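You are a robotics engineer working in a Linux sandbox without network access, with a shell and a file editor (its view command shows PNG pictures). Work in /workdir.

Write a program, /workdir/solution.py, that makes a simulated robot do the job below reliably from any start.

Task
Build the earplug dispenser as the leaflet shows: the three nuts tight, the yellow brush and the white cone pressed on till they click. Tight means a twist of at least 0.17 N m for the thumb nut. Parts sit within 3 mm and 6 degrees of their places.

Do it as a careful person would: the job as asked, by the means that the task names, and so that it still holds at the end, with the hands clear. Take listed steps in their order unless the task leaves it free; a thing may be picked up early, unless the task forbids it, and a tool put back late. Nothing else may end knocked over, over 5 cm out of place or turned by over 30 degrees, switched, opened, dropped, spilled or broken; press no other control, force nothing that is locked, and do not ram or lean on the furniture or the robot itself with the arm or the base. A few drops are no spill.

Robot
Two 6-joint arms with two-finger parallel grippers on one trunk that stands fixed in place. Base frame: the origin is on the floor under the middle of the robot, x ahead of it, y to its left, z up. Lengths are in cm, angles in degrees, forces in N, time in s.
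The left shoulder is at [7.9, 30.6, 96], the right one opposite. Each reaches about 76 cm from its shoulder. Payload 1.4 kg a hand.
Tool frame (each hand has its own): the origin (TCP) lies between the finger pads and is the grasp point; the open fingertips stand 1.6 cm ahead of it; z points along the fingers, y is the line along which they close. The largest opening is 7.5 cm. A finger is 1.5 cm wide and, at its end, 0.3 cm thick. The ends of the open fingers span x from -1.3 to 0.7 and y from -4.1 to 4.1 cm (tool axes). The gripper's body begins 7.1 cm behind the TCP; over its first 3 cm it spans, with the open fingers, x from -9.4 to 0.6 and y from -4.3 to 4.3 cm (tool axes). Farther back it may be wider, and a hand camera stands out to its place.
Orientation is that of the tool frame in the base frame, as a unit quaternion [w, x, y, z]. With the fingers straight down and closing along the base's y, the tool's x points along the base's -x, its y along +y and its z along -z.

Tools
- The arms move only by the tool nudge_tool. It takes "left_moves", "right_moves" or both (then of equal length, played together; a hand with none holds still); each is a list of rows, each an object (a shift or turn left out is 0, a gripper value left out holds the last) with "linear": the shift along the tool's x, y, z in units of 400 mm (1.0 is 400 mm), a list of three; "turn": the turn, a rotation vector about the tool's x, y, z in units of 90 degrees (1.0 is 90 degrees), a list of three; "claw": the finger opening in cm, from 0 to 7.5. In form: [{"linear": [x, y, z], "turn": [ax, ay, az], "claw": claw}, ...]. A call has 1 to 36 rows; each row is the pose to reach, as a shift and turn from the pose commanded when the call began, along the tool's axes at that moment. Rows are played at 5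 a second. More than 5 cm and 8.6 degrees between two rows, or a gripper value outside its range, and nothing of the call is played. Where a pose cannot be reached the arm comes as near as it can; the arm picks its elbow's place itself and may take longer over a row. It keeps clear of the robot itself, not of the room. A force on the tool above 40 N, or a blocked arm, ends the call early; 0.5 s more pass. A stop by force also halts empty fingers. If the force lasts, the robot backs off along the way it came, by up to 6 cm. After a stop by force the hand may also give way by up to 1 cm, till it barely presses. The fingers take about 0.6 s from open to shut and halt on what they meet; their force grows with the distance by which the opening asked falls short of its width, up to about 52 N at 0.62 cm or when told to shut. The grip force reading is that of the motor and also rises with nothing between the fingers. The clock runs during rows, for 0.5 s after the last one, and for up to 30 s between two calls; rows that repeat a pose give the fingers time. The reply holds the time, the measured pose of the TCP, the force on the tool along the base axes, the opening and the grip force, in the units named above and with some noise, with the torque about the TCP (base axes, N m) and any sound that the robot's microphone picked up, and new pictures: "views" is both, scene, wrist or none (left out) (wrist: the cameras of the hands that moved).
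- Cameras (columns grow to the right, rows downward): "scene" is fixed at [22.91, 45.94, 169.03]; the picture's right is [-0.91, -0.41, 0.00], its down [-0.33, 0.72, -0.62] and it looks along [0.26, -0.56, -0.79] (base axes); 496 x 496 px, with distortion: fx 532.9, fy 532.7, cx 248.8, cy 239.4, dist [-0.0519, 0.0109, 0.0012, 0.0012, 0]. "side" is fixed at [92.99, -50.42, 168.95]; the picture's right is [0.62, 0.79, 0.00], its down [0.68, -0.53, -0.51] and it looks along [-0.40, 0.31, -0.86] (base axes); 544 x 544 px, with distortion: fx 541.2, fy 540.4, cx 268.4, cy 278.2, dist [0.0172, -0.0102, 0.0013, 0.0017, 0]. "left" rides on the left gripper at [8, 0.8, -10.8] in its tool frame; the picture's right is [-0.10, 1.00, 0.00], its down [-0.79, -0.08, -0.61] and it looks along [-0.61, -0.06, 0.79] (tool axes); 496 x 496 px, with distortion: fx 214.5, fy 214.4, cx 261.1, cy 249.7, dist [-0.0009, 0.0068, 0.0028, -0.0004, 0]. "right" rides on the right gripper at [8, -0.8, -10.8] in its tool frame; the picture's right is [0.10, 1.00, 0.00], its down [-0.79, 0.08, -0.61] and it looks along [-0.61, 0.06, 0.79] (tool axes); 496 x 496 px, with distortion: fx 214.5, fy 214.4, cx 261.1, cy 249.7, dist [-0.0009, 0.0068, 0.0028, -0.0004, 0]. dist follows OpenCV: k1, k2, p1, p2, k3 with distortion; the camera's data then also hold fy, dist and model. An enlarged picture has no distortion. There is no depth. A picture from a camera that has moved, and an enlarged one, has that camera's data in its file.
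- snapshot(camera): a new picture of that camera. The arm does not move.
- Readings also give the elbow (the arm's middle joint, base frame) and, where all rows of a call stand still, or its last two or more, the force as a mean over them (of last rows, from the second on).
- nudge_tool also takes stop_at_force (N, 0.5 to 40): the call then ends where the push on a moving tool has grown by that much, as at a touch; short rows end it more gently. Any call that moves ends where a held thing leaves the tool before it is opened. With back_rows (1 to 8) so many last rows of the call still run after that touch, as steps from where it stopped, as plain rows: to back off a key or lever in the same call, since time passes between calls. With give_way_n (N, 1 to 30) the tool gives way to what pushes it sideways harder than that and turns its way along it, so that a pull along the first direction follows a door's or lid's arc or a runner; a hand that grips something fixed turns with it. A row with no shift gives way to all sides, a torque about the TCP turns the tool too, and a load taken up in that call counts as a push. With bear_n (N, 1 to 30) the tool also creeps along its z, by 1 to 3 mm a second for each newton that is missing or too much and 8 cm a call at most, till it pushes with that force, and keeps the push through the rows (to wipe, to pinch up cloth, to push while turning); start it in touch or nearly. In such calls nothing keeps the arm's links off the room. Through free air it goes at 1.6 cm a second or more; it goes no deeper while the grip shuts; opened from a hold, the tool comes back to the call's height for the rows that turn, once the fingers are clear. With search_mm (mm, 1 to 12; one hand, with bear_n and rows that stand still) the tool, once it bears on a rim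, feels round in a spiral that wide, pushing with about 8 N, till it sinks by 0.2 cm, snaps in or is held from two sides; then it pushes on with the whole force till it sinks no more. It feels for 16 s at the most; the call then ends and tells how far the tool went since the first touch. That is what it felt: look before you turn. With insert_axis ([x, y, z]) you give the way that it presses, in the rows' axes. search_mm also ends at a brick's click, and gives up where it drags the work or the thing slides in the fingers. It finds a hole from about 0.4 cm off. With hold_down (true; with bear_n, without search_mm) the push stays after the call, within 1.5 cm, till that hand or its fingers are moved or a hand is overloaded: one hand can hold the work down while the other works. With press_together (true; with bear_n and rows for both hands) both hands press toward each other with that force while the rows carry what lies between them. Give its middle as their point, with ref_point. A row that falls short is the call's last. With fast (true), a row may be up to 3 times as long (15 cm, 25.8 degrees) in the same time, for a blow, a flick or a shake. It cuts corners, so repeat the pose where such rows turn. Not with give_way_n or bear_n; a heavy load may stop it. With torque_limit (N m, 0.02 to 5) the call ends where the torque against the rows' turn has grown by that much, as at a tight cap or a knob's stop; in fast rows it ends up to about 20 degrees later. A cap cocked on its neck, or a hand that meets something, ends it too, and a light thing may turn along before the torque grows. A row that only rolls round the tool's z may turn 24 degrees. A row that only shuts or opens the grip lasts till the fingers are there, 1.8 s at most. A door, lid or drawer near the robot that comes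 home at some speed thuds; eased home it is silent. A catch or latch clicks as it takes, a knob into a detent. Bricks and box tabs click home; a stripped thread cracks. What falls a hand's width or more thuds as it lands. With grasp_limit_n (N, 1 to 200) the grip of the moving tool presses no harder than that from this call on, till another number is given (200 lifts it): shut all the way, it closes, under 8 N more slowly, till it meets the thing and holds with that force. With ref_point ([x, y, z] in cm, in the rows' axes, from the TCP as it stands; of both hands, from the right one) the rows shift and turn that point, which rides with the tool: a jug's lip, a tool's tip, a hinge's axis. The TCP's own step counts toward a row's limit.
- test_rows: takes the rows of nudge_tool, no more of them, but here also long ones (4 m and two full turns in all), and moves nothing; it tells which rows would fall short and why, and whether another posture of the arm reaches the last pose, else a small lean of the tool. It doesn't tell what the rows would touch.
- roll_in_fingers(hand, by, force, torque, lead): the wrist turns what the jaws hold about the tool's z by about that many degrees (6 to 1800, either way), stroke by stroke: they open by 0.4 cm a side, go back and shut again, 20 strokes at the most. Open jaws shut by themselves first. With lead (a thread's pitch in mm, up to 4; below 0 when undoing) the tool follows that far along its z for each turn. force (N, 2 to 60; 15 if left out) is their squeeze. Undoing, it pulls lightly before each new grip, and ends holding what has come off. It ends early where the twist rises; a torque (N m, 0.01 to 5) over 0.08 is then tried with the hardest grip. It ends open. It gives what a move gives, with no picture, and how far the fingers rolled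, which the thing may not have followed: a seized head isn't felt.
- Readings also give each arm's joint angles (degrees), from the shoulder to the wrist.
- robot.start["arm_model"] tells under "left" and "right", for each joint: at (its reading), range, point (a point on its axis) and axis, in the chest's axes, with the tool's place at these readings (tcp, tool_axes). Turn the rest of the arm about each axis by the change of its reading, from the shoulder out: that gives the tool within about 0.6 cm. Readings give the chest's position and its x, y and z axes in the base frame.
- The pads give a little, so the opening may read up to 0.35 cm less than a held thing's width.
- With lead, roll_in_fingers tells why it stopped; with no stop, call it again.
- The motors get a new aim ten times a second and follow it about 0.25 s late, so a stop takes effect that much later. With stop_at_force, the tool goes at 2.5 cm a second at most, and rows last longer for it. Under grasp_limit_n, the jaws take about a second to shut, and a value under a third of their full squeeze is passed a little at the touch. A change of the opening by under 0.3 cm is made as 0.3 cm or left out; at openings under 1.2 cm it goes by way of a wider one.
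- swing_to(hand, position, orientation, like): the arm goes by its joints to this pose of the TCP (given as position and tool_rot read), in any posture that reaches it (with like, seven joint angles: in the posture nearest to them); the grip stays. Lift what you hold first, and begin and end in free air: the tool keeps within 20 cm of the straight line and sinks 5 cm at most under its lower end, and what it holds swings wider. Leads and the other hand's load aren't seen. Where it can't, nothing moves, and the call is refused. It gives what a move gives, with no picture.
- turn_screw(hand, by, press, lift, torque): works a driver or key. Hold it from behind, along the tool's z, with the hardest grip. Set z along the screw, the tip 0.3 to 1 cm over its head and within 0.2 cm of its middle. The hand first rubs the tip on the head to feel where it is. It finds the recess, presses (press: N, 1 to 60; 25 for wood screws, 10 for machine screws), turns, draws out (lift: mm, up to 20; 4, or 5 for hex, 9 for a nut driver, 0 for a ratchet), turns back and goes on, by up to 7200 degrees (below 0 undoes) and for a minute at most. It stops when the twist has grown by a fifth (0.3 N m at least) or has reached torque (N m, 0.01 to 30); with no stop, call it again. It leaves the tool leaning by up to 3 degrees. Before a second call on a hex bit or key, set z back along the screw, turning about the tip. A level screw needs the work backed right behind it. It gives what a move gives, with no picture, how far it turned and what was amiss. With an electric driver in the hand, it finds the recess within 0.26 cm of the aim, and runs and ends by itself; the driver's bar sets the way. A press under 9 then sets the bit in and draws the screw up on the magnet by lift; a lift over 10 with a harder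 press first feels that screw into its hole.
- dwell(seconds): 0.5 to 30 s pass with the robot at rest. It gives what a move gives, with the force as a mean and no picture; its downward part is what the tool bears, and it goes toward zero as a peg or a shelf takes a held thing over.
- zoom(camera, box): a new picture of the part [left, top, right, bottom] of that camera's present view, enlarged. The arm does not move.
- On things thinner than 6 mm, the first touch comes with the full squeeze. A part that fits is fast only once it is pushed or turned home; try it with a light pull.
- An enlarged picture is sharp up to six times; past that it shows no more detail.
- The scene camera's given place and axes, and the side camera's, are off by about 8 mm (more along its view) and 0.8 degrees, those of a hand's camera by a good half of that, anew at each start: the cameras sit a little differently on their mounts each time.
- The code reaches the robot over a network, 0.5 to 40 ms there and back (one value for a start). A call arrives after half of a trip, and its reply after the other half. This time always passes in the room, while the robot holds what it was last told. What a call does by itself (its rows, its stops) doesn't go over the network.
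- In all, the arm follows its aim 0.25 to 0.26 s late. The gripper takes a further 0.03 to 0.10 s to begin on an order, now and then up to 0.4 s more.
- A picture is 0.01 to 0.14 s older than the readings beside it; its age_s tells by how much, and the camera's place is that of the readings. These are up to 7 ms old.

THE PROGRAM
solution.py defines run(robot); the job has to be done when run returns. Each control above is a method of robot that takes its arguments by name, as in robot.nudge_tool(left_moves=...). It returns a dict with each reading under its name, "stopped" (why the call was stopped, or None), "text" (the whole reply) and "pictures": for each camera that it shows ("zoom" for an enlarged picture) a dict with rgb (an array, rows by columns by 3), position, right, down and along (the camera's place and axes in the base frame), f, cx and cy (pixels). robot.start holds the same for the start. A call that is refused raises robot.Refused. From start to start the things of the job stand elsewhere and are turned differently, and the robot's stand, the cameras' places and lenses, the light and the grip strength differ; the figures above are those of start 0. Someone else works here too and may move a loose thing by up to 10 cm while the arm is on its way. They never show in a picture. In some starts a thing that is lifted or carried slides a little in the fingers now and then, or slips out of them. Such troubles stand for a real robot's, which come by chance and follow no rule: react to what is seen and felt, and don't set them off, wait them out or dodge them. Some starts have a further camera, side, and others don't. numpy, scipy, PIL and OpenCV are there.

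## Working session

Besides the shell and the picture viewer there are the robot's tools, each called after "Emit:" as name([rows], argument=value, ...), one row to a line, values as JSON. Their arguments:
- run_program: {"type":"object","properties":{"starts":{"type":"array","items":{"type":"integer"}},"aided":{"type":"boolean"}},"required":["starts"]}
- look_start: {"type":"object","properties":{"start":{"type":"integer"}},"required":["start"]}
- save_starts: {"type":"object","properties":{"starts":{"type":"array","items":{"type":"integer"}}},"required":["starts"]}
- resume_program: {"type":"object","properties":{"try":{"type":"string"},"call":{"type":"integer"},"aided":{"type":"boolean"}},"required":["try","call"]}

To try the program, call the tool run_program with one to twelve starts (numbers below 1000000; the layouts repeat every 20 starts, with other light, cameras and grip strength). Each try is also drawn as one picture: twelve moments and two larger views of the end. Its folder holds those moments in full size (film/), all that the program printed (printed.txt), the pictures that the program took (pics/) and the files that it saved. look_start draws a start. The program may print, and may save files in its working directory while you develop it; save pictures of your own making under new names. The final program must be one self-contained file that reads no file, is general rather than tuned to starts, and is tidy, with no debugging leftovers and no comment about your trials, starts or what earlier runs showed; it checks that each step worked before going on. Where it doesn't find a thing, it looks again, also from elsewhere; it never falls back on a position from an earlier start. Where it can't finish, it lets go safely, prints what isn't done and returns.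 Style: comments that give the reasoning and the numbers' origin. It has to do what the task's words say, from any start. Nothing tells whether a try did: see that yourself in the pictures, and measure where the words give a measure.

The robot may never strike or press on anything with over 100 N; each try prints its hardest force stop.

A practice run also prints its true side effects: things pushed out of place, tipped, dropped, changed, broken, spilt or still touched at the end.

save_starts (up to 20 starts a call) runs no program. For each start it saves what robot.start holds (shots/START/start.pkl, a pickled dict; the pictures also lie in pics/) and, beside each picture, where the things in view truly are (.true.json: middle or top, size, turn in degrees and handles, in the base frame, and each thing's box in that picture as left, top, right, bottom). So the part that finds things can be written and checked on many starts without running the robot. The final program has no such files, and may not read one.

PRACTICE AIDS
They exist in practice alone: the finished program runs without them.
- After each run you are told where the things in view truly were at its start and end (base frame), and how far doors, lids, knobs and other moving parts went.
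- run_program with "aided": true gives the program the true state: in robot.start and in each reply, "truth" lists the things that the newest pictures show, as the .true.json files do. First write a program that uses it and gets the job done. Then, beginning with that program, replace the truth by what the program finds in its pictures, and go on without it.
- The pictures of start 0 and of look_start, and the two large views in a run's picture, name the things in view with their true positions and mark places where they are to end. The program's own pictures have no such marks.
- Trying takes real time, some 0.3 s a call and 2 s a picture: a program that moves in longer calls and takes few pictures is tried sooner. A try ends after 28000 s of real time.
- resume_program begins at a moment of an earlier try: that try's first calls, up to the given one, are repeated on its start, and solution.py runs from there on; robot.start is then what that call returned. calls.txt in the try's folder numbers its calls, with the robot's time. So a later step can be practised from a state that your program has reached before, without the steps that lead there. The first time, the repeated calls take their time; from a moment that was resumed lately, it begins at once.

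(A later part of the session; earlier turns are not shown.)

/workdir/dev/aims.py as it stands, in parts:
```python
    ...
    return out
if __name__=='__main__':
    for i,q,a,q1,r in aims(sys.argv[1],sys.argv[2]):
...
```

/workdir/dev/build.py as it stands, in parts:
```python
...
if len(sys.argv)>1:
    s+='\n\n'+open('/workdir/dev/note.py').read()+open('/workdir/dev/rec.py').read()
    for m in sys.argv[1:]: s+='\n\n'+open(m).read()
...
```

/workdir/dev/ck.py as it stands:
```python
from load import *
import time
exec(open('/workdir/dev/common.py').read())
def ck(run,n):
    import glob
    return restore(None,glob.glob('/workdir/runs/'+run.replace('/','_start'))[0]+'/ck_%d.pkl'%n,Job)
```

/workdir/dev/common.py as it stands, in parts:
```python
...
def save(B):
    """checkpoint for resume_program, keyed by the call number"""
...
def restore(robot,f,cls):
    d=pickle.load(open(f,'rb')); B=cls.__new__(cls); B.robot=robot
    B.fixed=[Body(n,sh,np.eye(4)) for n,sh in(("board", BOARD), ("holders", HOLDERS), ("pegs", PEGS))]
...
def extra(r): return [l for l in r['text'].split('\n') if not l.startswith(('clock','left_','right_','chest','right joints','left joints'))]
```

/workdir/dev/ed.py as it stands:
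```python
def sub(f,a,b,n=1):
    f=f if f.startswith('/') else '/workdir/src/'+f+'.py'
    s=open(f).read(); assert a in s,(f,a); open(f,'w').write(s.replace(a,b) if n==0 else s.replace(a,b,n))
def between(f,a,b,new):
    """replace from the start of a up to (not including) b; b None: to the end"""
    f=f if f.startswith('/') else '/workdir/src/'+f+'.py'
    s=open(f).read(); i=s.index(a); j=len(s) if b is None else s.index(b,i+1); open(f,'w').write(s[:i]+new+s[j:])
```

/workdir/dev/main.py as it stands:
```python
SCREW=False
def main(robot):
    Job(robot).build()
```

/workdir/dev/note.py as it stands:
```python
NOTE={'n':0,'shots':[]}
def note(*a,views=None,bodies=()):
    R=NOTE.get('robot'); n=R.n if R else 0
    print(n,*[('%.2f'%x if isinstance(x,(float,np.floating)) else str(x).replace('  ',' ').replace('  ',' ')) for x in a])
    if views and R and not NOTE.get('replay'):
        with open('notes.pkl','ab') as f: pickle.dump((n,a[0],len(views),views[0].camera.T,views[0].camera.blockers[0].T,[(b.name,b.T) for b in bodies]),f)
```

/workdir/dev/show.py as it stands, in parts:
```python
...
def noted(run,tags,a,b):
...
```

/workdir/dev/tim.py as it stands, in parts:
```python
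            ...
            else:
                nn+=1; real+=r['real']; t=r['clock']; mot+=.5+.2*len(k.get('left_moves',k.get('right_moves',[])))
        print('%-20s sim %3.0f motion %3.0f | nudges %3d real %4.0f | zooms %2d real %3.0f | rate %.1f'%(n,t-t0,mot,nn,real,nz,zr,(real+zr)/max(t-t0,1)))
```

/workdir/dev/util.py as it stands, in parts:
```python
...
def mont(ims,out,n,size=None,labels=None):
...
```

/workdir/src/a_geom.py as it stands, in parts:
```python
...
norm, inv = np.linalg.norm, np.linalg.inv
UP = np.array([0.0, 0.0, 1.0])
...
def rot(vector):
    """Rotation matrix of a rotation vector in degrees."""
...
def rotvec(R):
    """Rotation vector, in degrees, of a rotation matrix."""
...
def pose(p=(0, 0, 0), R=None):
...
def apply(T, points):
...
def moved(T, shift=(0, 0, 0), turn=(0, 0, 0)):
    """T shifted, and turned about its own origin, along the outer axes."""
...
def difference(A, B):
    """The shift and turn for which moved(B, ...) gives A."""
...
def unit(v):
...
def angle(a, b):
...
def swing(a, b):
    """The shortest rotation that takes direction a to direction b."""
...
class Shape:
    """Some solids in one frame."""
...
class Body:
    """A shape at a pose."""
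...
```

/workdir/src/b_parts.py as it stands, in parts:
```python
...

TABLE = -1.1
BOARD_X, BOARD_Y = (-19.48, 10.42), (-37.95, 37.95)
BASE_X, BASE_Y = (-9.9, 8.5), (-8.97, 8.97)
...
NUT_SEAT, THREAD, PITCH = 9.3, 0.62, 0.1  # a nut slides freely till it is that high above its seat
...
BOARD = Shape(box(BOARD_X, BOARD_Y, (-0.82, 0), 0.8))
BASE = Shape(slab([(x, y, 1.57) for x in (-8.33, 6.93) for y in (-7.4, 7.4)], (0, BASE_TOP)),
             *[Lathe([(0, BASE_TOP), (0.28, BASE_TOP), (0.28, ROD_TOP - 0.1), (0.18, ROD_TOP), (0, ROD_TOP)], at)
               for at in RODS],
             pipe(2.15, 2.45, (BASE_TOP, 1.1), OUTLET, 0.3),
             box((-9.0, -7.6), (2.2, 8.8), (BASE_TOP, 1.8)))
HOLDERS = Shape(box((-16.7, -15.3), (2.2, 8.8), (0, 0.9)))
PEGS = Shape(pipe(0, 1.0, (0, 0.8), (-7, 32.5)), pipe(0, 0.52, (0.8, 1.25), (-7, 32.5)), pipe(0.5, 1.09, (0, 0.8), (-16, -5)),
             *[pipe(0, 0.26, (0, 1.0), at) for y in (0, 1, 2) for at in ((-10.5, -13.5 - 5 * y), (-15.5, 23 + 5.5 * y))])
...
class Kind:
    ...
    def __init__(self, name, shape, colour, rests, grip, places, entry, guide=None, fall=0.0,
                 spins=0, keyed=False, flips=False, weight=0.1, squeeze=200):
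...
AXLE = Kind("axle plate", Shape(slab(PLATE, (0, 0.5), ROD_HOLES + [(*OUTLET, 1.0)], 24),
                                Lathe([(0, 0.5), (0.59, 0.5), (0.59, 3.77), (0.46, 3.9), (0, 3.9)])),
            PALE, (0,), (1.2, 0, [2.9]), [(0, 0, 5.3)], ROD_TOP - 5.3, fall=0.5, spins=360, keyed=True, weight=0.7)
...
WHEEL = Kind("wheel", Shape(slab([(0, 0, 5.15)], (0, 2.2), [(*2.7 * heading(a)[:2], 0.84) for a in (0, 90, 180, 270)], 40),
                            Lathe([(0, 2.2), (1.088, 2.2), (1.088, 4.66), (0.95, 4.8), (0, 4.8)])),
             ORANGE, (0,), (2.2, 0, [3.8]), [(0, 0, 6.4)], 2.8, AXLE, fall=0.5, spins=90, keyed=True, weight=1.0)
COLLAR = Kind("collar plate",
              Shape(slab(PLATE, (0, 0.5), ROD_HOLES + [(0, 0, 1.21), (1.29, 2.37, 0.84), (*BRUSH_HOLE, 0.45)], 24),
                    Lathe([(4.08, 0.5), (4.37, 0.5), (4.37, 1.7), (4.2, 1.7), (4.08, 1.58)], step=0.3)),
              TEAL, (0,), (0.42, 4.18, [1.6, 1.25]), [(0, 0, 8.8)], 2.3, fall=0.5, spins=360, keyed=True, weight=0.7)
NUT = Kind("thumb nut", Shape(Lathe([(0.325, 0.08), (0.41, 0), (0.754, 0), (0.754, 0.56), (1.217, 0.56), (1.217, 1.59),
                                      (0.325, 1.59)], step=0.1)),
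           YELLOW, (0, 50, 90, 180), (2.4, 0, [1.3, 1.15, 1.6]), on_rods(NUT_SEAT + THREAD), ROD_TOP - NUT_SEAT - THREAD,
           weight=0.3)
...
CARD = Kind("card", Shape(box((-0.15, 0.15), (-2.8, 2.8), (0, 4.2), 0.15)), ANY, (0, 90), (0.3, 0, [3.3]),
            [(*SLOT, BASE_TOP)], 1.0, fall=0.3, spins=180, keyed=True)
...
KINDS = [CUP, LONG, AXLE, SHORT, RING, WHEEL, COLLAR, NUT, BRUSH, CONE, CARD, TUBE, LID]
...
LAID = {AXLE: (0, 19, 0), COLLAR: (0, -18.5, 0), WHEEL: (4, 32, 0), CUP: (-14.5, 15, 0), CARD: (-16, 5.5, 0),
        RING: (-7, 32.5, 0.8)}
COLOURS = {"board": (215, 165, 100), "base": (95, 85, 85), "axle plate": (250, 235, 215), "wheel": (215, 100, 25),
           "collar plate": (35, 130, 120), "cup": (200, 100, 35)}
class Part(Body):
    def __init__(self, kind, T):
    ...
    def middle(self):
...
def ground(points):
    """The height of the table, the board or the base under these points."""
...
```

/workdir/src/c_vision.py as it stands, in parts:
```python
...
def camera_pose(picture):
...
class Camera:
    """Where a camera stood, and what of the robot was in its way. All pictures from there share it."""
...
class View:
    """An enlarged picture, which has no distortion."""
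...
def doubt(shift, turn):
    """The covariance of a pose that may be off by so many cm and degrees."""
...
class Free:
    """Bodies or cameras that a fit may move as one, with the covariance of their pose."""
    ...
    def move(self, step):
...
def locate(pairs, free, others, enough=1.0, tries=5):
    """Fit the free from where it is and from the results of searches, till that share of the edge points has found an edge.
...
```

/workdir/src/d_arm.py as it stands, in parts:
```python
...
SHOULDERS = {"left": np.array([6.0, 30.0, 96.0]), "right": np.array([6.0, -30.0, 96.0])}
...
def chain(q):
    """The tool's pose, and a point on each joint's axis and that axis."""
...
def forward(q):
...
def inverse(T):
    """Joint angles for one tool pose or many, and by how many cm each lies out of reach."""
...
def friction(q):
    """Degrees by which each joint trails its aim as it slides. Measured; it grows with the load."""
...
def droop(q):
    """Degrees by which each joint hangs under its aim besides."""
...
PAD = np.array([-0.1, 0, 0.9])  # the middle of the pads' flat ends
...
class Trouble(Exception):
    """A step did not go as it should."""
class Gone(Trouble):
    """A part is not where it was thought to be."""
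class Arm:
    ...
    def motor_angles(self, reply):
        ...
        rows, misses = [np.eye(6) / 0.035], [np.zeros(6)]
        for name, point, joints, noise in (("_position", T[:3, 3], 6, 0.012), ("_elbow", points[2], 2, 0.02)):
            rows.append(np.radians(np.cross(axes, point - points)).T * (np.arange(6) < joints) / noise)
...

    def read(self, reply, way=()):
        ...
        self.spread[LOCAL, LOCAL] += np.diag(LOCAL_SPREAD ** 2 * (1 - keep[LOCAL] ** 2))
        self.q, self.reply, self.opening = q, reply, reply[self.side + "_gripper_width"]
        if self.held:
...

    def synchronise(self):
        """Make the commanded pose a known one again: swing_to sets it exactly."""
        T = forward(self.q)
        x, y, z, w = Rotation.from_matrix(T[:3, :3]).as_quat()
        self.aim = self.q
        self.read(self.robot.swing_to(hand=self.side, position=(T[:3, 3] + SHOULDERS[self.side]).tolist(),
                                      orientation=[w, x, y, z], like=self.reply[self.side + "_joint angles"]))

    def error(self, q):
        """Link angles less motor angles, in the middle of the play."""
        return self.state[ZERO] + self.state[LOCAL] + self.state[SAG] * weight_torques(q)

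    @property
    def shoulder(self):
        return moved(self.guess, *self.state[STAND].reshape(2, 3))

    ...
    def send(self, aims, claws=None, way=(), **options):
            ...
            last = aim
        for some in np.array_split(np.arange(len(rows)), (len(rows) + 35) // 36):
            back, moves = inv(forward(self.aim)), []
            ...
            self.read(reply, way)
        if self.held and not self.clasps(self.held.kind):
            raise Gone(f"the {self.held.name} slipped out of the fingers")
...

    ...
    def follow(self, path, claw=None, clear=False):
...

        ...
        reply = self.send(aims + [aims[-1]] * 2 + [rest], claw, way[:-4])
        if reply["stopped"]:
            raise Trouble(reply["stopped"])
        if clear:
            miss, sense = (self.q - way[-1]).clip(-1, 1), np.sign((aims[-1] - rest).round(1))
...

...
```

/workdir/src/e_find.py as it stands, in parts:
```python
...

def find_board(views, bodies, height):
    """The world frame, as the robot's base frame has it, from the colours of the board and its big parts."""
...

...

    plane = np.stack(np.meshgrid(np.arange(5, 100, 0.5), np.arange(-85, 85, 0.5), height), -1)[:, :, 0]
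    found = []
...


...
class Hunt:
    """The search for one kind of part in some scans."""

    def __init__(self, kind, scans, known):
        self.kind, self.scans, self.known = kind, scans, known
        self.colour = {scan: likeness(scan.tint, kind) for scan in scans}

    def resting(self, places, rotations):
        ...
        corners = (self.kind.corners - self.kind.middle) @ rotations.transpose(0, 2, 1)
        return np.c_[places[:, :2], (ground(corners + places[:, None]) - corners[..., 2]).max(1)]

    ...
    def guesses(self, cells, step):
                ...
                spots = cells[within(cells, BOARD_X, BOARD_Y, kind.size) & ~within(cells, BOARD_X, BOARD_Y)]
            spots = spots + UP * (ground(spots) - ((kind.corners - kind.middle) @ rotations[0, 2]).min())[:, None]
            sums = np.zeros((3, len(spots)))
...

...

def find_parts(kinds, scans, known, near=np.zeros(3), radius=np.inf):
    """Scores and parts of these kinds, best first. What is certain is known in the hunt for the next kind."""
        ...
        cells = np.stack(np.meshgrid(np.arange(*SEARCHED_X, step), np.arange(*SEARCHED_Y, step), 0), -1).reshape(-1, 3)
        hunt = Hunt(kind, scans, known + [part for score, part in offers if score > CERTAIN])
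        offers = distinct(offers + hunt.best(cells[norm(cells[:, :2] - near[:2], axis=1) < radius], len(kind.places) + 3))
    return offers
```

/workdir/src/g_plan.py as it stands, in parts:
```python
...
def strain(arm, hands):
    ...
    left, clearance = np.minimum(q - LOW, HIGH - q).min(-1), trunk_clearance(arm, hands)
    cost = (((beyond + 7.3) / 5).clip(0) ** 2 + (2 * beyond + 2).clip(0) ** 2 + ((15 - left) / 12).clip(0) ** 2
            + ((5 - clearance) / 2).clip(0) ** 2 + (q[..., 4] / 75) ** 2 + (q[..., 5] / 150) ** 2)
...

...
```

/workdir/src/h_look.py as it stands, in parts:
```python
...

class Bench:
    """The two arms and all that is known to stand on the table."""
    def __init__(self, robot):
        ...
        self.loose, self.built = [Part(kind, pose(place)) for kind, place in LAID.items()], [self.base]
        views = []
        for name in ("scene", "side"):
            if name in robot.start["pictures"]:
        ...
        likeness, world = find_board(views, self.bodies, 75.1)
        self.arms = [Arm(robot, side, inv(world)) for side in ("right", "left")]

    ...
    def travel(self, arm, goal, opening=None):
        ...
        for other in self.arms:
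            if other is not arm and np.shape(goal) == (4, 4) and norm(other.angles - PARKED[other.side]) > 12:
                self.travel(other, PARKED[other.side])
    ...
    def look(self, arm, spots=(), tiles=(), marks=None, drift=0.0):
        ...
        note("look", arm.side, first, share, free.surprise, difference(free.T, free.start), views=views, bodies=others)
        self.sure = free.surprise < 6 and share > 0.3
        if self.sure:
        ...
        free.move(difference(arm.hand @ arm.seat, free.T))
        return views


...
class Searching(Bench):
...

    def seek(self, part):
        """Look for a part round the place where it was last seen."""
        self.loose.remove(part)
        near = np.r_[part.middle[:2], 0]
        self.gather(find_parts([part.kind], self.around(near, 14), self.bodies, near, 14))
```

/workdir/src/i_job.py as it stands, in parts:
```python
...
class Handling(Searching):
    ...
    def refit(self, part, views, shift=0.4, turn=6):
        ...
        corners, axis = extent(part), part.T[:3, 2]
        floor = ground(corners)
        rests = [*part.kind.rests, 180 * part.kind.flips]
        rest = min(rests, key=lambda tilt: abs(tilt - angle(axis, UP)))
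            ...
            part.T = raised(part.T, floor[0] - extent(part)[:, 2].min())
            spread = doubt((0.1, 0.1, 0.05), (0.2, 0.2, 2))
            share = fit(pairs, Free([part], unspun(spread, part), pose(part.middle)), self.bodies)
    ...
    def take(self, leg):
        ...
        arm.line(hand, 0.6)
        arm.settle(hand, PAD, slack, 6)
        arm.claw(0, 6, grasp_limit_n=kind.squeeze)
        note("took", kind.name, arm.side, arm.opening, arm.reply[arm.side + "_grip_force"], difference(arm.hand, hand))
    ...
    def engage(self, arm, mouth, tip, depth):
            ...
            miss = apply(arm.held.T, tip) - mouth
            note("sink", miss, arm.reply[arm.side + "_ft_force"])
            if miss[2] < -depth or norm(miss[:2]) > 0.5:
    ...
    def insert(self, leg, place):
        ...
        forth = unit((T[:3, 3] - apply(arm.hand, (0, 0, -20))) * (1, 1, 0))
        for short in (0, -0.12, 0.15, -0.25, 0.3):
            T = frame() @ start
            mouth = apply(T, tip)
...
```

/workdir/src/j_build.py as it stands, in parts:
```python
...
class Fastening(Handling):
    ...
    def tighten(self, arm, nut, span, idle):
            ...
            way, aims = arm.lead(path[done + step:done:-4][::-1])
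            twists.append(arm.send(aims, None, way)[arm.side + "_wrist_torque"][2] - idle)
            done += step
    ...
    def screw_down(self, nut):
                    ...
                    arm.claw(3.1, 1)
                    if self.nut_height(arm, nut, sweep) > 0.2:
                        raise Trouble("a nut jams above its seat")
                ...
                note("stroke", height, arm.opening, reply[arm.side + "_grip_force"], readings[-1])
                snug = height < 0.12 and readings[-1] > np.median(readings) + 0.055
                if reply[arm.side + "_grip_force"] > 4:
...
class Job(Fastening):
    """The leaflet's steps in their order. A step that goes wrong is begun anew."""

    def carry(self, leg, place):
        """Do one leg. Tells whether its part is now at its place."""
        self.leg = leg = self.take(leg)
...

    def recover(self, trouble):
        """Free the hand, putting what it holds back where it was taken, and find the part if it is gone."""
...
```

View /tmp/a.png

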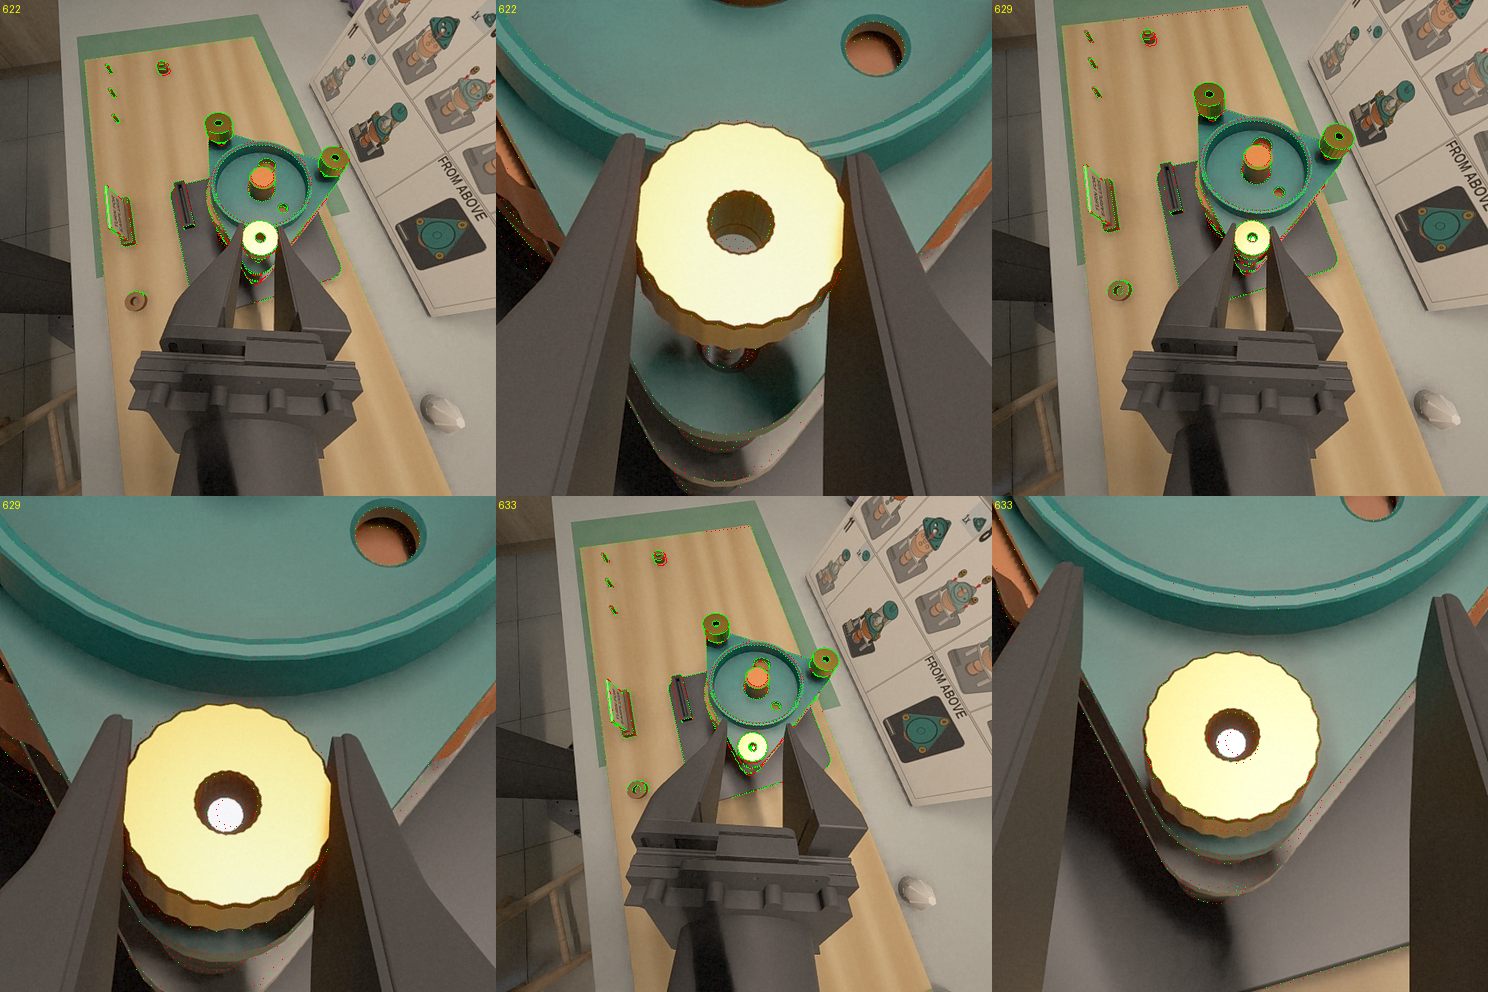

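```bash
cd /workdir && cp -r src dev/src_old2 && cat > dev/s_.py <<'E'
from ed import *
# ---- arm
between('d_arm','    def synchronise(self):','    def error(self, q):','''    def synchronise(self):
        """Make the commanded pose a known one again: swing_to sets it exactly."""
        for _ in range(6):
            T = forward(self.q)
            x, y, z, w = Rotation.from_matrix(T[:3, :3]).as_quat()
            self.aim = self.q
            try:
                return self.read(self.robot.swing_to(hand=self.side, position=(T[:3, 3] + SHOULDERS[self.side]).tolist(),
                                                     orientation=[w, x, y, z], like=self.reply[self.side + "_joint angles"]))
            except self.robot.Refused:  # too near the trunk or too far out: 2.5 cm toward the middle of its reach
                step = 2.5 / 40 * unit(apply(inv(T), (38, 0, 10)))
                self.read(self.robot.nudge_tool(**{self.side + "_moves": [{"linear": step.tolist()}]}))
        raise Trouble(f"the {self.side} arm is stuck")

''')
between('d_arm','        for some in np.array_split(np.arange(len(rows))','        if self.held and not self.clasps','''        while rows:
            back, moves, turn = inv(forward(self.aim)), [], 0
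            while rows and len(moves) < 36 and norm(turn) < 160:
                self.aim, claw = rows.pop(0)
                T = back @ forward(self.aim)
                turn = rotvec(T[:3, :3])
                moves.append({"linear": (T[:3, 3] / 40).tolist(), "turn": (turn / 90).tolist()})
                if claw is not None:
                    moves[-1]["claw"] = float(min(claw, 7.5))
            try:
                reply = self.robot.nudge_tool(**{self.side + "_moves": moves}, **options)
            except self.robot.Refused as refusal:
                self.synchronise()
                raise Trouble(f"a move was refused: {refusal}") from refusal
            self.clicked |= "snap" in reply["text"] or "click" in reply["text"]
            if reply["stopped"] or "out of reach" in reply["text"]:
                note("STOP", extra(reply))
                self.read(reply)
                self.synchronise()
                break
        else:
            self.read(reply, way)
''')
sub('d_arm','''        if reply["stopped"]:
            raise Trouble(reply["stopped"])
        if clear:''','''        if reply["stopped"] or np.abs(self.q - way[-1]).max() > 12:
            raise Trouble(reply["stopped"] or f"the {self.side} arm fell short")
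        if clear:''')
# ---- planner: stretch
sub('g_plan','(2 * beyond + 2).clip(0) ** 2','(1.7 * beyond + 2.7).clip(0) ** 2')
# ---- pedestals, snap along sight
sub('b_parts','''PEGS = Shape(''','''PEDESTALS = [(-7, 32.5, 0.8), (-16, -5, 0.2)]  # where the ring and the brush stand on theirs
PEGS = Shape(''')
sub('b_parts','RING: (-7, 32.5, 0.8)}','RING: PEDESTALS[0]}')
between('i_job','        floor = ground(corners)\n','            spread = doubt((0.1, 0.1, 0.05)','''        floor = ground(corners) + sum(z for x, y, z in PEDESTALS if norm(part.middle[:2] - (x, y)) < 0.6)
        rests = [*part.kind.rests, 180 * part.kind.flips]
        rest = min(rests, key=lambda tilt: abs(tilt - angle(axis, UP)))
        level = np.ptp(floor) == 0 and abs(corners[:, 2].min() - floor[0]) < 0.4
        if level and abs(rest - angle(axis, UP)) < 8 and rest % 90 == 0:
            R = swing(axis, rot(rest * unit(np.cross(UP, axis))) @ UP) @ part.T[:3, :3]
            part.T = pose(part.middle - R @ part.kind.middle, R)
            x, y, z = unit(part.middle - views[0].camera.T[:3, 3])  # along this line it looks the same
            part.T = moved(part.T, (floor[0] - extent(part)[:, 2].min()) * np.r_[np.array([x, y]) / min(z, -0.5), 1])
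''')
sub('i_job','''        arm.settle(hand, PAD, slack, 6)
''','''        if arm.settle(hand, PAD, slack, 8) > 4:
            raise Trouble(f"the fingers don't get round the {kind.name}")
''')
sub('i_job','''        for short in (0, -0.12, 0.15, -0.25, 0.3):
''','''        for short in (0, -0.12, 0.15, -0.25, 0.3) * (3 if kind is CARD else 1):  # the card can't be set down elsewhere
''')
# ---- look
between('h_look','        self.sure = free.surprise','        return views\n','''        self.sure = share > 0.25 + 0.002 * free.surprise ** 2
        if self.sure:
            arm.learn(rates, free)
            Free(self.built, np.eye(6)).move(slides @ sways.T @ free.stiffness @ difference(free.T, free.start))
        free.move(difference(arm.hand @ arm.seat, free.T))
        if drift and not self.sure:
            raise Trouble("the base is not where it was seen")
''')
between('h_look','    def seek(self, part):',None,'''    def seek(self, part):
        """Look for a part round the place where it was last seen: on the table, then on what is built."""
        self.loose.remove(part)
        near, wanted = np.r_[part.middle[:2], 0], self.missing(part.kind)
        scans = self.around(near, 14)
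        self.gather(find_parts([part.kind], scans, self.bodies, near, 14))
        for plate in self.built[:0:-1]:
            if plate.kind in DECKS and self.missing(part.kind) == wanted:
                self.accept(find_parts([part.kind], scans, self.bodies, plate.middle, 7, DECKS[plate.kind]), LIKELY)

    def seek_base(self):
        """Find the base anew, wherever on the board it has been pushed."""
        options = ((34, 40), (30, 41), (0, -20, 20), [15])
        _, hand, arm = min(((*self.lookout(arm, self.base.T[None, :3, 3], options), arm) for arm in self.arms),
                           key=lambda way: way[0])
        self.travel(arm, hand, 7)
        views = self.look(arm, marks=self.fixed)
        free = Free(self.built, doubt((5, 5, 0.001), (0.001, 0.001, 12)))
        if locate(list(product(views, self.built)), free, self.bodies, 0.55, tries=8) < 0.4:
            free.move(difference(free.start, free.T))
        note("base", difference(self.base.T, np.eye(4)), views=views, bodies=self.bodies)
''')
sub('b_parts','''COLOURS = {''','''DECKS = {AXLE: 5.0, WHEEL: 7.8, COLLAR: 8.5}  # how high over the base a part lies that has fallen on one of these
COLOURS = {''')
sub('e_find','''    def __init__(self, kind, scans, known):
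        self.kind, self.scans, self.known = kind, scans, known''','''    def __init__(self, kind, scans, known, deck):
        self.kind, self.scans, self.known, self.deck = kind, scans, known, deck''')
sub('e_find','''    """The search for one kind of part in some scans."""''','''    """The search for one kind of part in some scans, on the ground or on a deck so many cm above it."""''')
sub('e_find','(ground(corners + places[:, None]) - corners[..., 2]).max(1)]','self.deck + (ground(corners + places[:, None]) - corners[..., 2]).max(1)]')
sub('e_find','''            spots = spots + UP * (ground(spots) - ((kind.corners - kind.middle) @ rotations[0, 2]).min())[:, None]''',
'''            lowest = ((kind.corners - kind.middle) @ rotations[0, 2]).min()
            spots = spots + UP * (ground(spots) + self.deck - lowest)[:, None]''')
sub('e_find','near=np.zeros(3), radius=np.inf):','near=np.zeros(3), radius=np.inf, deck=0.0):')
sub('e_find','if score > CERTAIN])\n','if score > CERTAIN], deck)\n')
# ---- nuts
sub('j_build','self.nut_height(arm, nut, sweep) > 0.2:','self.nut_height(arm, nut, sweep) > 0.35:')
sub('j_build','snug = height < 0.12 and','snug = height < 0.35 and')
# ---- job
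between('j_build','    def recover(self, trouble):',None,'''    def withdraw(self):
        """Open fingers that clasp something, and raise the hands that are at work."""
        for arm in self.arms:
            arm.held = None
            if arm.reply[arm.side + "_grip_force"] > 4:
                arm.claw(arm.opening + 0.8)
            if not parked(arm):
                arm.line(raised(arm.hand, 4))

    def recover(self, trouble):
        """Free the hand, putting what it holds back where it was taken, and find anew what is gone."""
        leg = self.leg
        if leg and leg.arm.held and not isinstance(trouble, Gone):
            self.set_down(leg.arm, leg.start)
        else:
            self.withdraw()
        if not self.sure:
            self.seek_base()
        if isinstance(trouble, Gone) and leg.part in self.loose:
            self.seek(leg.part)

    def persist(self, tries, step, *arguments):
        """Do a step, recovering and beginning it anew where it goes wrong."""
        trouble = None
        for _ in range(tries):
            try:
                if trouble:
                    self.recover(trouble)
                return step(*arguments)
            except Trouble as new:
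                note("TROUBLE", new)
                trouble = new
        raise trouble

    def bring(self, kind, place, spoilt, surveys):
        """Bring a part of this kind to a place in the dispenser. Gives that part, or None if it is nowhere to be found."""
        for _ in range(5):
            while surveys and not any(part.kind is kind for part in self.loose):
                self.survey([kind], surveys.pop(0))
            parts = [part for part in self.loose if part.kind is kind]
            if not parts:
                return None
            self.leg = plan(self, parts, place, spoilt)
            note("LEG", kind.name, self.leg.arm.side, self.leg.cost, self.leg.last, self.leg.arm.reply["clock"])
            if np.isinf(self.leg.cost):
                raise Gone(f"the {kind.name} can't be reached")
            try:
                if self.carry(self.leg, place):
                    return self.leg.part
            except Trouble:
                spoilt.append(self.leg.grasp)
                raise
        raise Trouble(f"no grasp suits the {kind.name}")

    def build(self, steps):
        """Do the steps, taking each off the list when it is done."""
        for arm in self.arms[::-1]:
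            self.persist(3, self.seat_camera, arm)
        self.persist(3, self.survey, SCATTERED)
        self.go_on(steps)

    def go_on(self, steps):
        while steps:
            kind, place = steps[0]
            save(self)
            part = self.persist(8, self.bring, kind, np.array(place), [], [-14, 14, 0])
            if not part:
                raise Trouble(f"the {kind.name} is nowhere to be found")
            if kind is NUT and SCREW:
                save(self)
                self.persist(3, self.screw_down, part)
            steps.pop(0)

    def leave(self):
        """Put down what is still held, and take both hands away."""
        self.recover(None)
        for arm in self.arms:
            if not parked(arm):
                self.travel(arm, PARKED[arm.side])


def run(robot):
    steps = [(kind, place) for kind in KINDS for place in kind.places]
    try:
        job = Job(robot)
        try:
            job.build(steps)
        finally:
            job.persist(3, job.leave)
    except Trouble as trouble:
        print(f"Stopped: {trouble}.")
    print("Not done: " + ", ".join(kind.name for kind, _ in steps) + "." if steps else "The dispenser is built.")
''')
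sub('j_build','''A step that goes wrong is begun anew."""
''','''A step that goes wrong is begun anew."""

    leg = None
''')
sub('h_look','''class Bench:''','''def parked(arm):
    return norm(arm.angles - PARKED[arm.side]) < 12


class Bench:''')
sub('h_look','norm(other.angles - PARKED[other.side]) > 12','not parked(other)')
E
cd dev && python s_.py && cat t_board.py && timeout 500 python t_board.py 2>&1 | tail -42 | cut -c1-100 | awk '{printf "%s; ",$0}'
```

```text
from load import *
B=[Body('board',BOARD,np.eye(4)),Body('base',BASE,np.eye(4))]+[Body(n,SHAPES[n],pose((*p,0))) for n,p in LAID.items()]
for s in range(0,40):
    st=pickle.load(open(f'/workdir/shots/{s}/start.pkl','rb')); o=[]
    for cs in(('scene',),('scene','left','right'),('left','right')):
        V=[View(st['pictures'][c],Camera(c,camera_pose(st['pictures'][c]))) for c in cs]
        sc,T=find_board(V,B,75.1); o.append('%.2f %s %.0f'%(sc,T[:2,3],rotvec(T[:3,:3])[2]))
    print(s,*o,sep=' | ')
Traceback (most recent call last):;   File "/workdir/dev/t_board.py", line 2, in <module>;     B=[Body('board',BOARD,np.eye(4)),Body('base',BASE,np.eye(4))]+[Body(n,SHAPES[n],pose((*p,0))) fo;                                                                           ^^^^^^; NameError: name 'SHAPES' is not defined; 
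```

```bash
cd /workdir/dev && cat > t_board.py <<'E'
from load import *
B=[Body('board',BOARD,np.eye(4)),Body('base',BASE,np.eye(4))]+[Part(k,pose(p)) for k,p in LAID.items()]
for s in range(0,40):
    st=pickle.load(open(f'/workdir/shots/{s}/start.pkl','rb')); o=[]
    for cs in(('scene',),('scene','side')):
        V=[View(st['pictures'][c],Camera(camera_pose(st['pictures'][c]))) for c in cs if c in st['pictures']]
        sc,T=find_board(V,B,75.1); o.append('%.2f %s %.0f'%(sc,T[:2,3].round(),rotvec(T[:3,:3])[2]))
    print(s,*o,sep=' | ')
E
timeout 500 python t_board.py 2>&1 | tail -42 | cut -c1-100 | awk '{printf "%s; ",$0}'
```

```text
0 | 0.63 [ 61. -14.] 0 | 1.33 [ 61. -13.] 0; 1 | 0.66 [ 59. -15.] 0 | 1.38 [ 60. -14.] 0; 2 | 0.86 [ 61. -15.] 0 | 1.13 [ 61. -14.] 0; 3 | 0.83 [ 61. -17.] 0 | 1.65 [ 61. -17.] 0; 4 | 0.58 [ 61. -12.] 0 | 1.25 [ 61. -12.] 0; 5 | 0.83 [ 59. -14.] 0 | 0.94 [ 60. -12.] 0; 6 | 0.71 [ 48. -27.] 0 | 1.09 [ 48. -27.] 0; 7 | 0.69 [ 61. -13.] 0 | 0.90 [ 61. -11.] 0; 8 | 0.60 [ 61. -16.] 0 | 1.21 [ 61. -14.] 0; 9 | 0.16 [ 46. -28.] 0 | 0.84 [ 46. -27.] 0; 10 | 0.68 [ 63. -12.] 0 | 1.16 [ 62. -12.] 0; 11 | 0.80 [ 60. -12.] 0 | 1.08 [ 60. -11.] 0; 12 | 0.79 [ 60. -13.] 0 | 1.61 [ 61. -13.] 0; 13 | 0.65 [ 62. -13.] 0 | 1.30 [ 62. -12.] 0; 14 | 0.80 [ 62. -15.] 0 | 1.03 [ 62. -13.] 0; 15 | 0.72 [ 61. -17.] 0 | 1.43 [ 61. -17.] 0; 16 | 0.71 [ 61. -16.] 0 | 1.38 [ 61. -16.] 0; 17 | 0.79 [ 61. -11.] 0 | 1.59 [ 61. -11.] 0; 18 | 0.28 [ 46. -29.] 0 | 0.81 [ 45. -26.] 0; 19 | 0.66 [ 60. -15.] 0 | 0.76 [ 61. -14.] 0; 20 | 0.71 [ 61. -13.] 0 | 0.83 [ 61. -12.] 0; 21 | 0.74 [ 60. -11.] 0 | 1.39 [ 61. -11.] 0; 22 | 0.73 [ 60. -12.] 0 | 1.57 [ 60. -12.] 0; 23 | 0.82 [ 61. -20.] 0 | 1.30 [ 61. -18.] 0; 24 | 0.72 [ 61. -12.] 0 | 1.30 [ 60. -12.] 0; 25 | 0.77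 [ 61. -12.] 0 | 1.64 [ 61. -12.] 0; 26 | 0.67 [ 45. -30.] 0 | 0.82 [ 45. -29.] 0; 27 | 0.72 [ 59. -12.] 0 | 1.42 [ 60. -12.] 0; 28 | 0.58 [ 62. -15.] 0 | 1.19 [ 62. -13.] 0; 29 | 0.17 [ 47. -29.] 0 | 0.85 [ 47. -26.] 0; 30 | 0.71 [ 62. -10.] 0 | 1.21 [ 62. -11.] 0; 31 | 0.64 [ 59. -11.] 0 | 1.45 [ 60. -11.] 0; 32 | 0.80 [ 60. -12.] 0 | 1.04 [ 61. -12.] 0; 33 | 0.70 [ 62. -10.] 0 | 1.35 [ 62. -11.] 0; 34 | 0.79 [ 60. -13.] 0 | 1.59 [ 62. -13.] 0; 35 | 0.74 [ 63. -17.] 0 | 1.21 [ 62. -15.] 0; 36 | 0.48 [ 60. -17.] 0 | 1.10 [ 60. -17.] 0; 37 | 0.78 [ 61. -14.] 0 | 1.57 [ 61. -12.] 0; 38 | 0.62 [ 46. -27.] 0 | 1.28 [ 46. -26.] 0; 39 | 0.60 [ 60. -11.] 0 | 1.07 [ 61. -11.] 0; 
```

```bash
cd /workdir/dev && sed -i "s/for cs in(('scene',),('scene','side'))/for cs in(('scene','left','right'),('left','right'))/" t_board.py && timeout 500 python t_board.py 2>&1 | tail -42 | cut -c1-100 | awk '{printf "%s; ",$0}'; python - <<'E'
from load import *
I=[]
for s in (9,29):
    st=pickle.load(open(f'/workdir/shots/{s}/start.pkl','rb')); I+=[st['pictures'][c]['rgb'] for c in('scene','left','right')]
mont(I,'/tmp/a.png',3,size=400)
E
```

```text
0 | 0.87 [ 62. -13.] 0 | 0.31 [ 64. -11.] 0; 1 | 0.74 [ 60. -14.] 0 | 0.21 [ 64. -10.] 0; 2 | 1.37 [ 61. -13.] 0 | 0.56 [ 61. -12.] 0; 3 | 1.10 [ 61. -16.] 0 | 0.32 [ 59. -15.] -3; 4 | 0.93 [ 61. -12.] 3 | 0.39 [ 60. -12.] 3; 5 | 1.02 [ 59. -12.] 0 | 0.44 [ 57. -10.] 6; 6 | 1.23 [ 48. -27.] 0 | 0.53 [ 48. -28.] 0; 7 | 0.97 [ 61. -12.] 0 | 0.30 [ 60. -12.] -3; 8 | 0.91 [ 61. -15.] 0 | 0.33 [ 62. -14.] -3; 9 | 0.54 [ 46. -26.] -3 | 0.43 [ 46. -26.] -6; 10 | 1.03 [ 63. -12.] 0 | 0.36 [ 62. -13.] 0; 11 | 0.92 [ 61. -11.] 0 | 0.12 [ 61. -11.] 0; 12 | 1.02 [ 61. -12.] 0 | 0.25 [ 61. -10.] 0; 13 | 1.13 [ 63. -11.] 0 | 0.56 [62. -9.] 3; 14 | 1.03 [ 62.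 -14.] 0 | 0.24 [ 62. -14.] 0; 15 | 1.03 [ 60. -17.] 0 | 0.38 [ 58. -17.] 0; 16 | 0.92 [ 62. -16.] 0 | 0.33 [ 60. -18.] 9; 17 | 0.99 [ 61. -11.] 0 | 0.30 [ 60. -13.] 6; 18 | 0.70 [ 47. -29.] 0 | 0.42 [ 47. -29.] 0; 19 | 0.71 [ 60. -15.] 0 | 0.11 [ 58. -40.] -3; 20 | 0.95 [ 62. -12.] 0 | 0.33 [64. -9.] 0; 21 | 0.99 [ 61. -12.] 0 | 0.33 [ 62. -15.] 3; 22 | 1.22 [ 61. -12.] 0 | 0.50 [ 62. -12.] 0; 23 | 1.02 [ 61. -18.] 0 | 0.40 [ 60. -15.] -3; 24 | 0.89 [ 61. -13.] 0 | 0.20 [ 59. -14.] 3; 25 | 1.11 [ 60. -11.] 3 | 0.52 [ 59. -10.] 6; 26 | 1.37 [ 47. -29.] 0 | 0.73 [ 47. -29.] 0; 27 | 0.80 [ 60. -12.] 0 | 0.16 [64. -8.] -3; 28 | 0.77 [ 62. -14.] 0 | 0.23 [ 61. -14.] -3; 29 | 0.56 [ 47. -27.] -3 | 0.44 [ 47. -26.] -6; 30 | 1.00 [ 62. -10.] 0 | 0.37 [ 62. -14.] 3; 31 | 0.77 [ 60. -11.] 0 | 0.21 [ 63. -12.] 0; 32 | 1.03 [ 60. -11.] 0 | 0.25 [ 61. -10.] -3; 33 | 0.94 [ 62. -10.] 0 | 0.29 [ 59. -11.] 3; 34 | 1.04 [ 62. -13.] 0 | 0.28 [ 63. -14.] -3; 35 | 0.90 [ 63. -17.] 0 | 0.27 [ 58. -18.] -3; 36 | 0.83 [ 62. -16.] 3 | 0.45 [ 63. -16.] 3; 37 | 1.00 [ 61. -12.] 0 | 0.39 [61. -9.] 3; 38 | 1.24 [ 47. -28.] 0 | 0.65 [ 47. -28.] -3; 39 | 0.62 [ 60. -11.] 0 | 0.12 [ 55. -14.] 0; 
```

View /tmp/a.png

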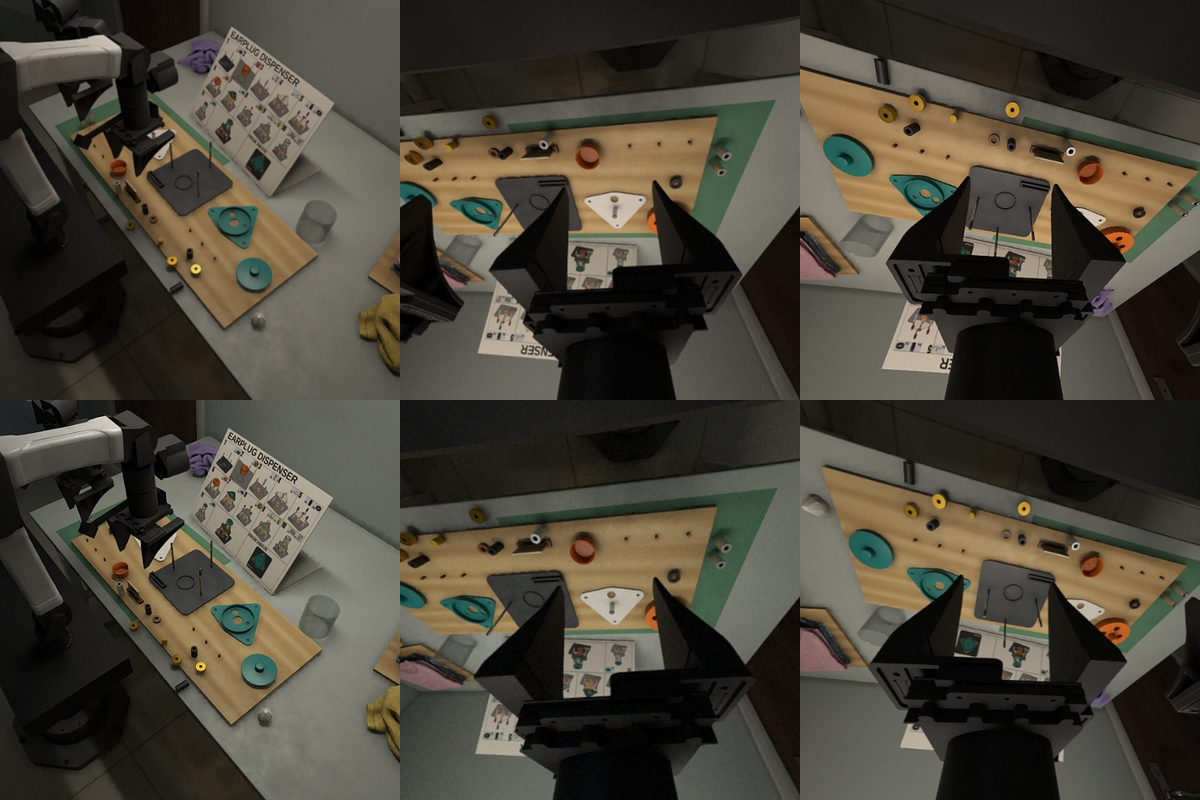

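```bash
cd /workdir/dev && cat > s_.py <<'E'
from ed import *
between('h_look','        views = []\n        for name in ("scene", "side"):','        self.arms = [Arm(','''        for _ in range(3):
            pictures = [robot.zoom(camera=name, box=[0, 0, *whole["rgb"].shape[1::-1]])["pictures"]["zoom"]
                        for name, whole in robot.start["pictures"].items()]
            match, world = find_board([View(picture, Camera(camera_pose(picture))) for picture in pictures], self.bodies)
            if match > 0.3:  # one clear view of the board gives twice that
                break
            back = [{"linear": [0, 0, -0.12]}]  # from higher up the hands' cameras see more
            robot.nudge_tool(left_moves=back, right_moves=back)
        else:
            raise Trouble("the board is not to be seen")
        self.sure = True  # whether the last look found its landmarks
''')
sub('e_find','def find_board(views, bodies, height):','def find_board(views, bodies):')
sub('e_find','np.arange(-85, 85, 0.5), height)','np.arange(-85, 85, 0.5), BOARD_HEIGHT)')
sub('b_parts','TABLE = -1.1\n','TABLE, BOARD_HEIGHT = -1.1, 75.1  # the table under the board\'s top, and that over the floor\n')
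sub('/workdir/dev/common.py','B.robot=robot','B.robot=robot; B.sure=True')
open('/workdir/dev/main.py','w').write('''SCREW=True
def main(robot):
    real_run(robot)
''')
sub('/workdir/dev/rec.py','def run(robot):','real_run = run\ndef run(robot):')
E
python s_.py && cat > mock.py <<'E'
from ck import *
def save(B): pass
SCREW=True
class Mock:
    class Refused(Exception): pass
    def __init__(s,B):
        s.B=B; s.q={a.side:a.q.copy() for a in B.arms}; s.cmd={a.side:forward(a.aim) for a in B.arms}; s.w={a.side:a.opening for a in B.arms}
        s.f={a.side:0 for a in B.arms}; s.t=0; s.turn=0; s.tz=0; s.n=0
    def reply(s):
        r={'clock':s.t,'stopped':None,'text':''}
        for d,q in s.q.items():
            T,p,_=chain(q); j=q*((1,1,1,1,-1,1) if d=='right' else (-1,1,1,1,1,-1))+(0,0,90,0,90,0)
            r.update({d+'_joint angles':np.insert(j,2,0).round(1).tolist(),d+'_position':T[:3,3]+SHOULDERS[d],d+'_elbow':p[2]+SHOULDERS[d],d+'_gripper_width':s.w[d],d+'_grip_force':s.f[d],d+'_wrist_torque':[0,0,s.tz],d+'_ft_force':[0,0,0]})
        return r
    def nudge_tool(s,**kw):
        import json; json.dumps(kw); s.n+=1
        d='right' if 'right_moves' in kw else 'left'; T0=s.cmd[d]; rows=kw[d+'_moves']; assert 0<len(rows)<=36
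        for m in rows:
            T=T0@pose(np.array(m['linear'])*40,rot(np.array(m['turn'])*90)); e=difference(T,s.cmd[d])
            if norm(e[:3])>5 or norm(e[3:])>8.6: raise s.Refused(str(e))
            s.cmd[d]=T; aim=inverse(T)[0]; q=s.q[d]; old=forward(q); c=aim+droop(q); s.q[d]=np.clip(q,c-friction(q),c+friction(q))
            if 'claw' in m: assert 0<=m['claw']<=7.5; s.w[d]=max(m['claw'],2.35); s.f[d]=min(52,(s.w[d]-m['claw'])*84)
            if s.f[d]>4:
                s.turn=min(s.turn-difference(forward(s.q[d]),old)[5],2232+(90 if s.f[d]>30 else 6)); s.tz=.08+max(s.turn-2232,0)*.012
        s.t+=len(rows)/5+.5
        return s.reply()
if __name__=='__main__':
  for run,n in(('026/120',819),('026/123',633)):
    B=ck(run,n); R=B.robot=Mock(B)
    for a in B.arms: a.robot=R
    def nh(arm,nut,sweep):
        seat = inv(B.base.T) @ nut.T
        B.travel(arm, raised(B.base.T @ sweep[len(sweep) // 2], seat[2, 3] - NUT_SEAT + 2), 4.4)
        nut.T[2,3]=NUT_SEAT+THREAD-R.turn/3600+np.random.normal()*.05; print('h',arm.side,len(sweep),round(nut.T[2,3],2),end=' '); return max(nut.T[2,3]-NUT_SEAT,0)
    B.nut_height=nh
    def note(*a,**k):
        if a[0] not in('settle','stroke'): print(*a)
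    for nut in [p for p in B.built[1:] if p.kind is NUT]:
        R.turn=0; t=R.t; t0=time.time(); B.persist(3,B.screw_down,nut); print('done',R.turn,R.tz,R.t-t,R.n,time.time()-t0)
    B.leave(); print([parked(a) for a in B.arms])
E
timeout 550 python mock.py 2>&1 | tail -40 | cut -c1-250
```

```text
h right 26 9.88 0 settle 0 0.21
0 stroke 0.58 2.35 12.60 0.08
0 settle 0 0.14
0 stroke 0.54 2.35 12.60 0.08
0 settle 0 0.13
0 stroke 0.51 2.35 12.60 0.08
0 settle 0 0.14
0 stroke 0.48 2.35 12.60 0.08
0 settle 0 0.14
0 stroke 0.44 2.35 12.60 0.08
0 settle 0 0.16
0 stroke 0.41 2.35 12.60 0.08
0 settle 0 0.16
0 stroke 0.37 2.35 12.60 0.08
h right 26 9.6 0 settle 0 0.12
0 stroke 0.30 2.35 12.60 0.08
0 settle 0 0.12
0 stroke 0.27 2.35 12.60 0.08
0 settle 0 0.13
0 stroke 0.23 2.35 12.60 0.08
0 settle 0 0.15
0 stroke 0.20 2.35 12.60 0.08
0 settle 0 0.14
0 stroke 0.16 2.35 12.60 0.08
0 settle 0 0.15
0 stroke 0.13 2.35 12.60 0.08
0 settle 0 0.14
0 stroke 0.09 2.35 12.60 0.08
h right 26 9.47 0 settle 0 0.10
0 stroke 0.17 2.35 12.60 0.08
0 settle 0 0.13
0 stroke 0.14 2.35 12.60 0.08
0 settle 0 0.12
0 stroke 0.10 2.35 12.60 0.08
0 settle 0 0.11
0 stroke 0.07 2.35 12.60 0.15
0 settle 0 0.10
0 tighten 23 [0.24 0.29 0.34] 2.35
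h right 26 9.28 done 2260.1095902036272 0.417315082443527 213.49999999999864 179 2.1758534908294678
[np.True_, np.True_]
```

```bash
cd /workdir/dev && timeout 250 python mock.py 2>&1 | grep -E "done|TROUBLE|Error" | cut -c1-150; cat > s_.py <<'E'
from ck import *
from show import noted
B=ck('026/120',83)
N=noted('026/120','look',20,60)
for n,V,_ in N[1:3]:
  for sh,yaw in(((-7,6,0),10),((2,-9,0),-25),((-9,0,0),0)):
    B.base.T=pose(sh,rot(UP*yaw)); t=time.time()
    free = Free(B.built, doubt((5, 5, 0.001), (0.001, 0.001, 12)))
    s=locate(list(product(V[:1], B.built)), free, B.bodies, 0.55, tries=8)
    print(n,round(s,2),difference(B.base.T,np.eye(4)),round(time.time()-t,1))
E
timeout 300 python s_.py
```

```text
h right 18 9.33 done 2260.7228081627804 0.4246736979533653 258.5000000000002 69 3.000828504562378
h left 20 9.37 done 2261.229055176135 0.43074866211361773 251.39999999999998 133 2.4871010780334473
h right 26 9.24 done 2260.68335368886 0.4242002442663179 218.59999999999968 183 2.2167210578918457
h right 17 9.27 done 2260.6966971389306 0.4243603656671676 273.10000000000025 73 2.539726734161377
h right 23 9.28 done 2260.4207429630846 0.4210489155570158 230.89999999999918 130 2.3759090900421143
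h right 26 9.25 done 2260.10961590124 0.4173153908148797 213.49999999999864 179 2.233156204223633
36 0.2 [11.5   9.31  0.   -0.    0.   18.56] 0.5
36 0.19 [ 25.73   2.73  -0.    -0.    -0.   -40.01] 0.4
36 0.26 [16.42 13.41  0.    0.    0.   13.63] 0.4
44 0.21 [ 8.76  6.18  0.    0.    0.   -2.63] 0.4
44 0.17 [ 21.81 -13.43  -0.    -0.     0.   -34.76] 0.4
44 0.18 [ 9.96  6.07 -0.   -0.   -0.   -0.61] 0.4
```

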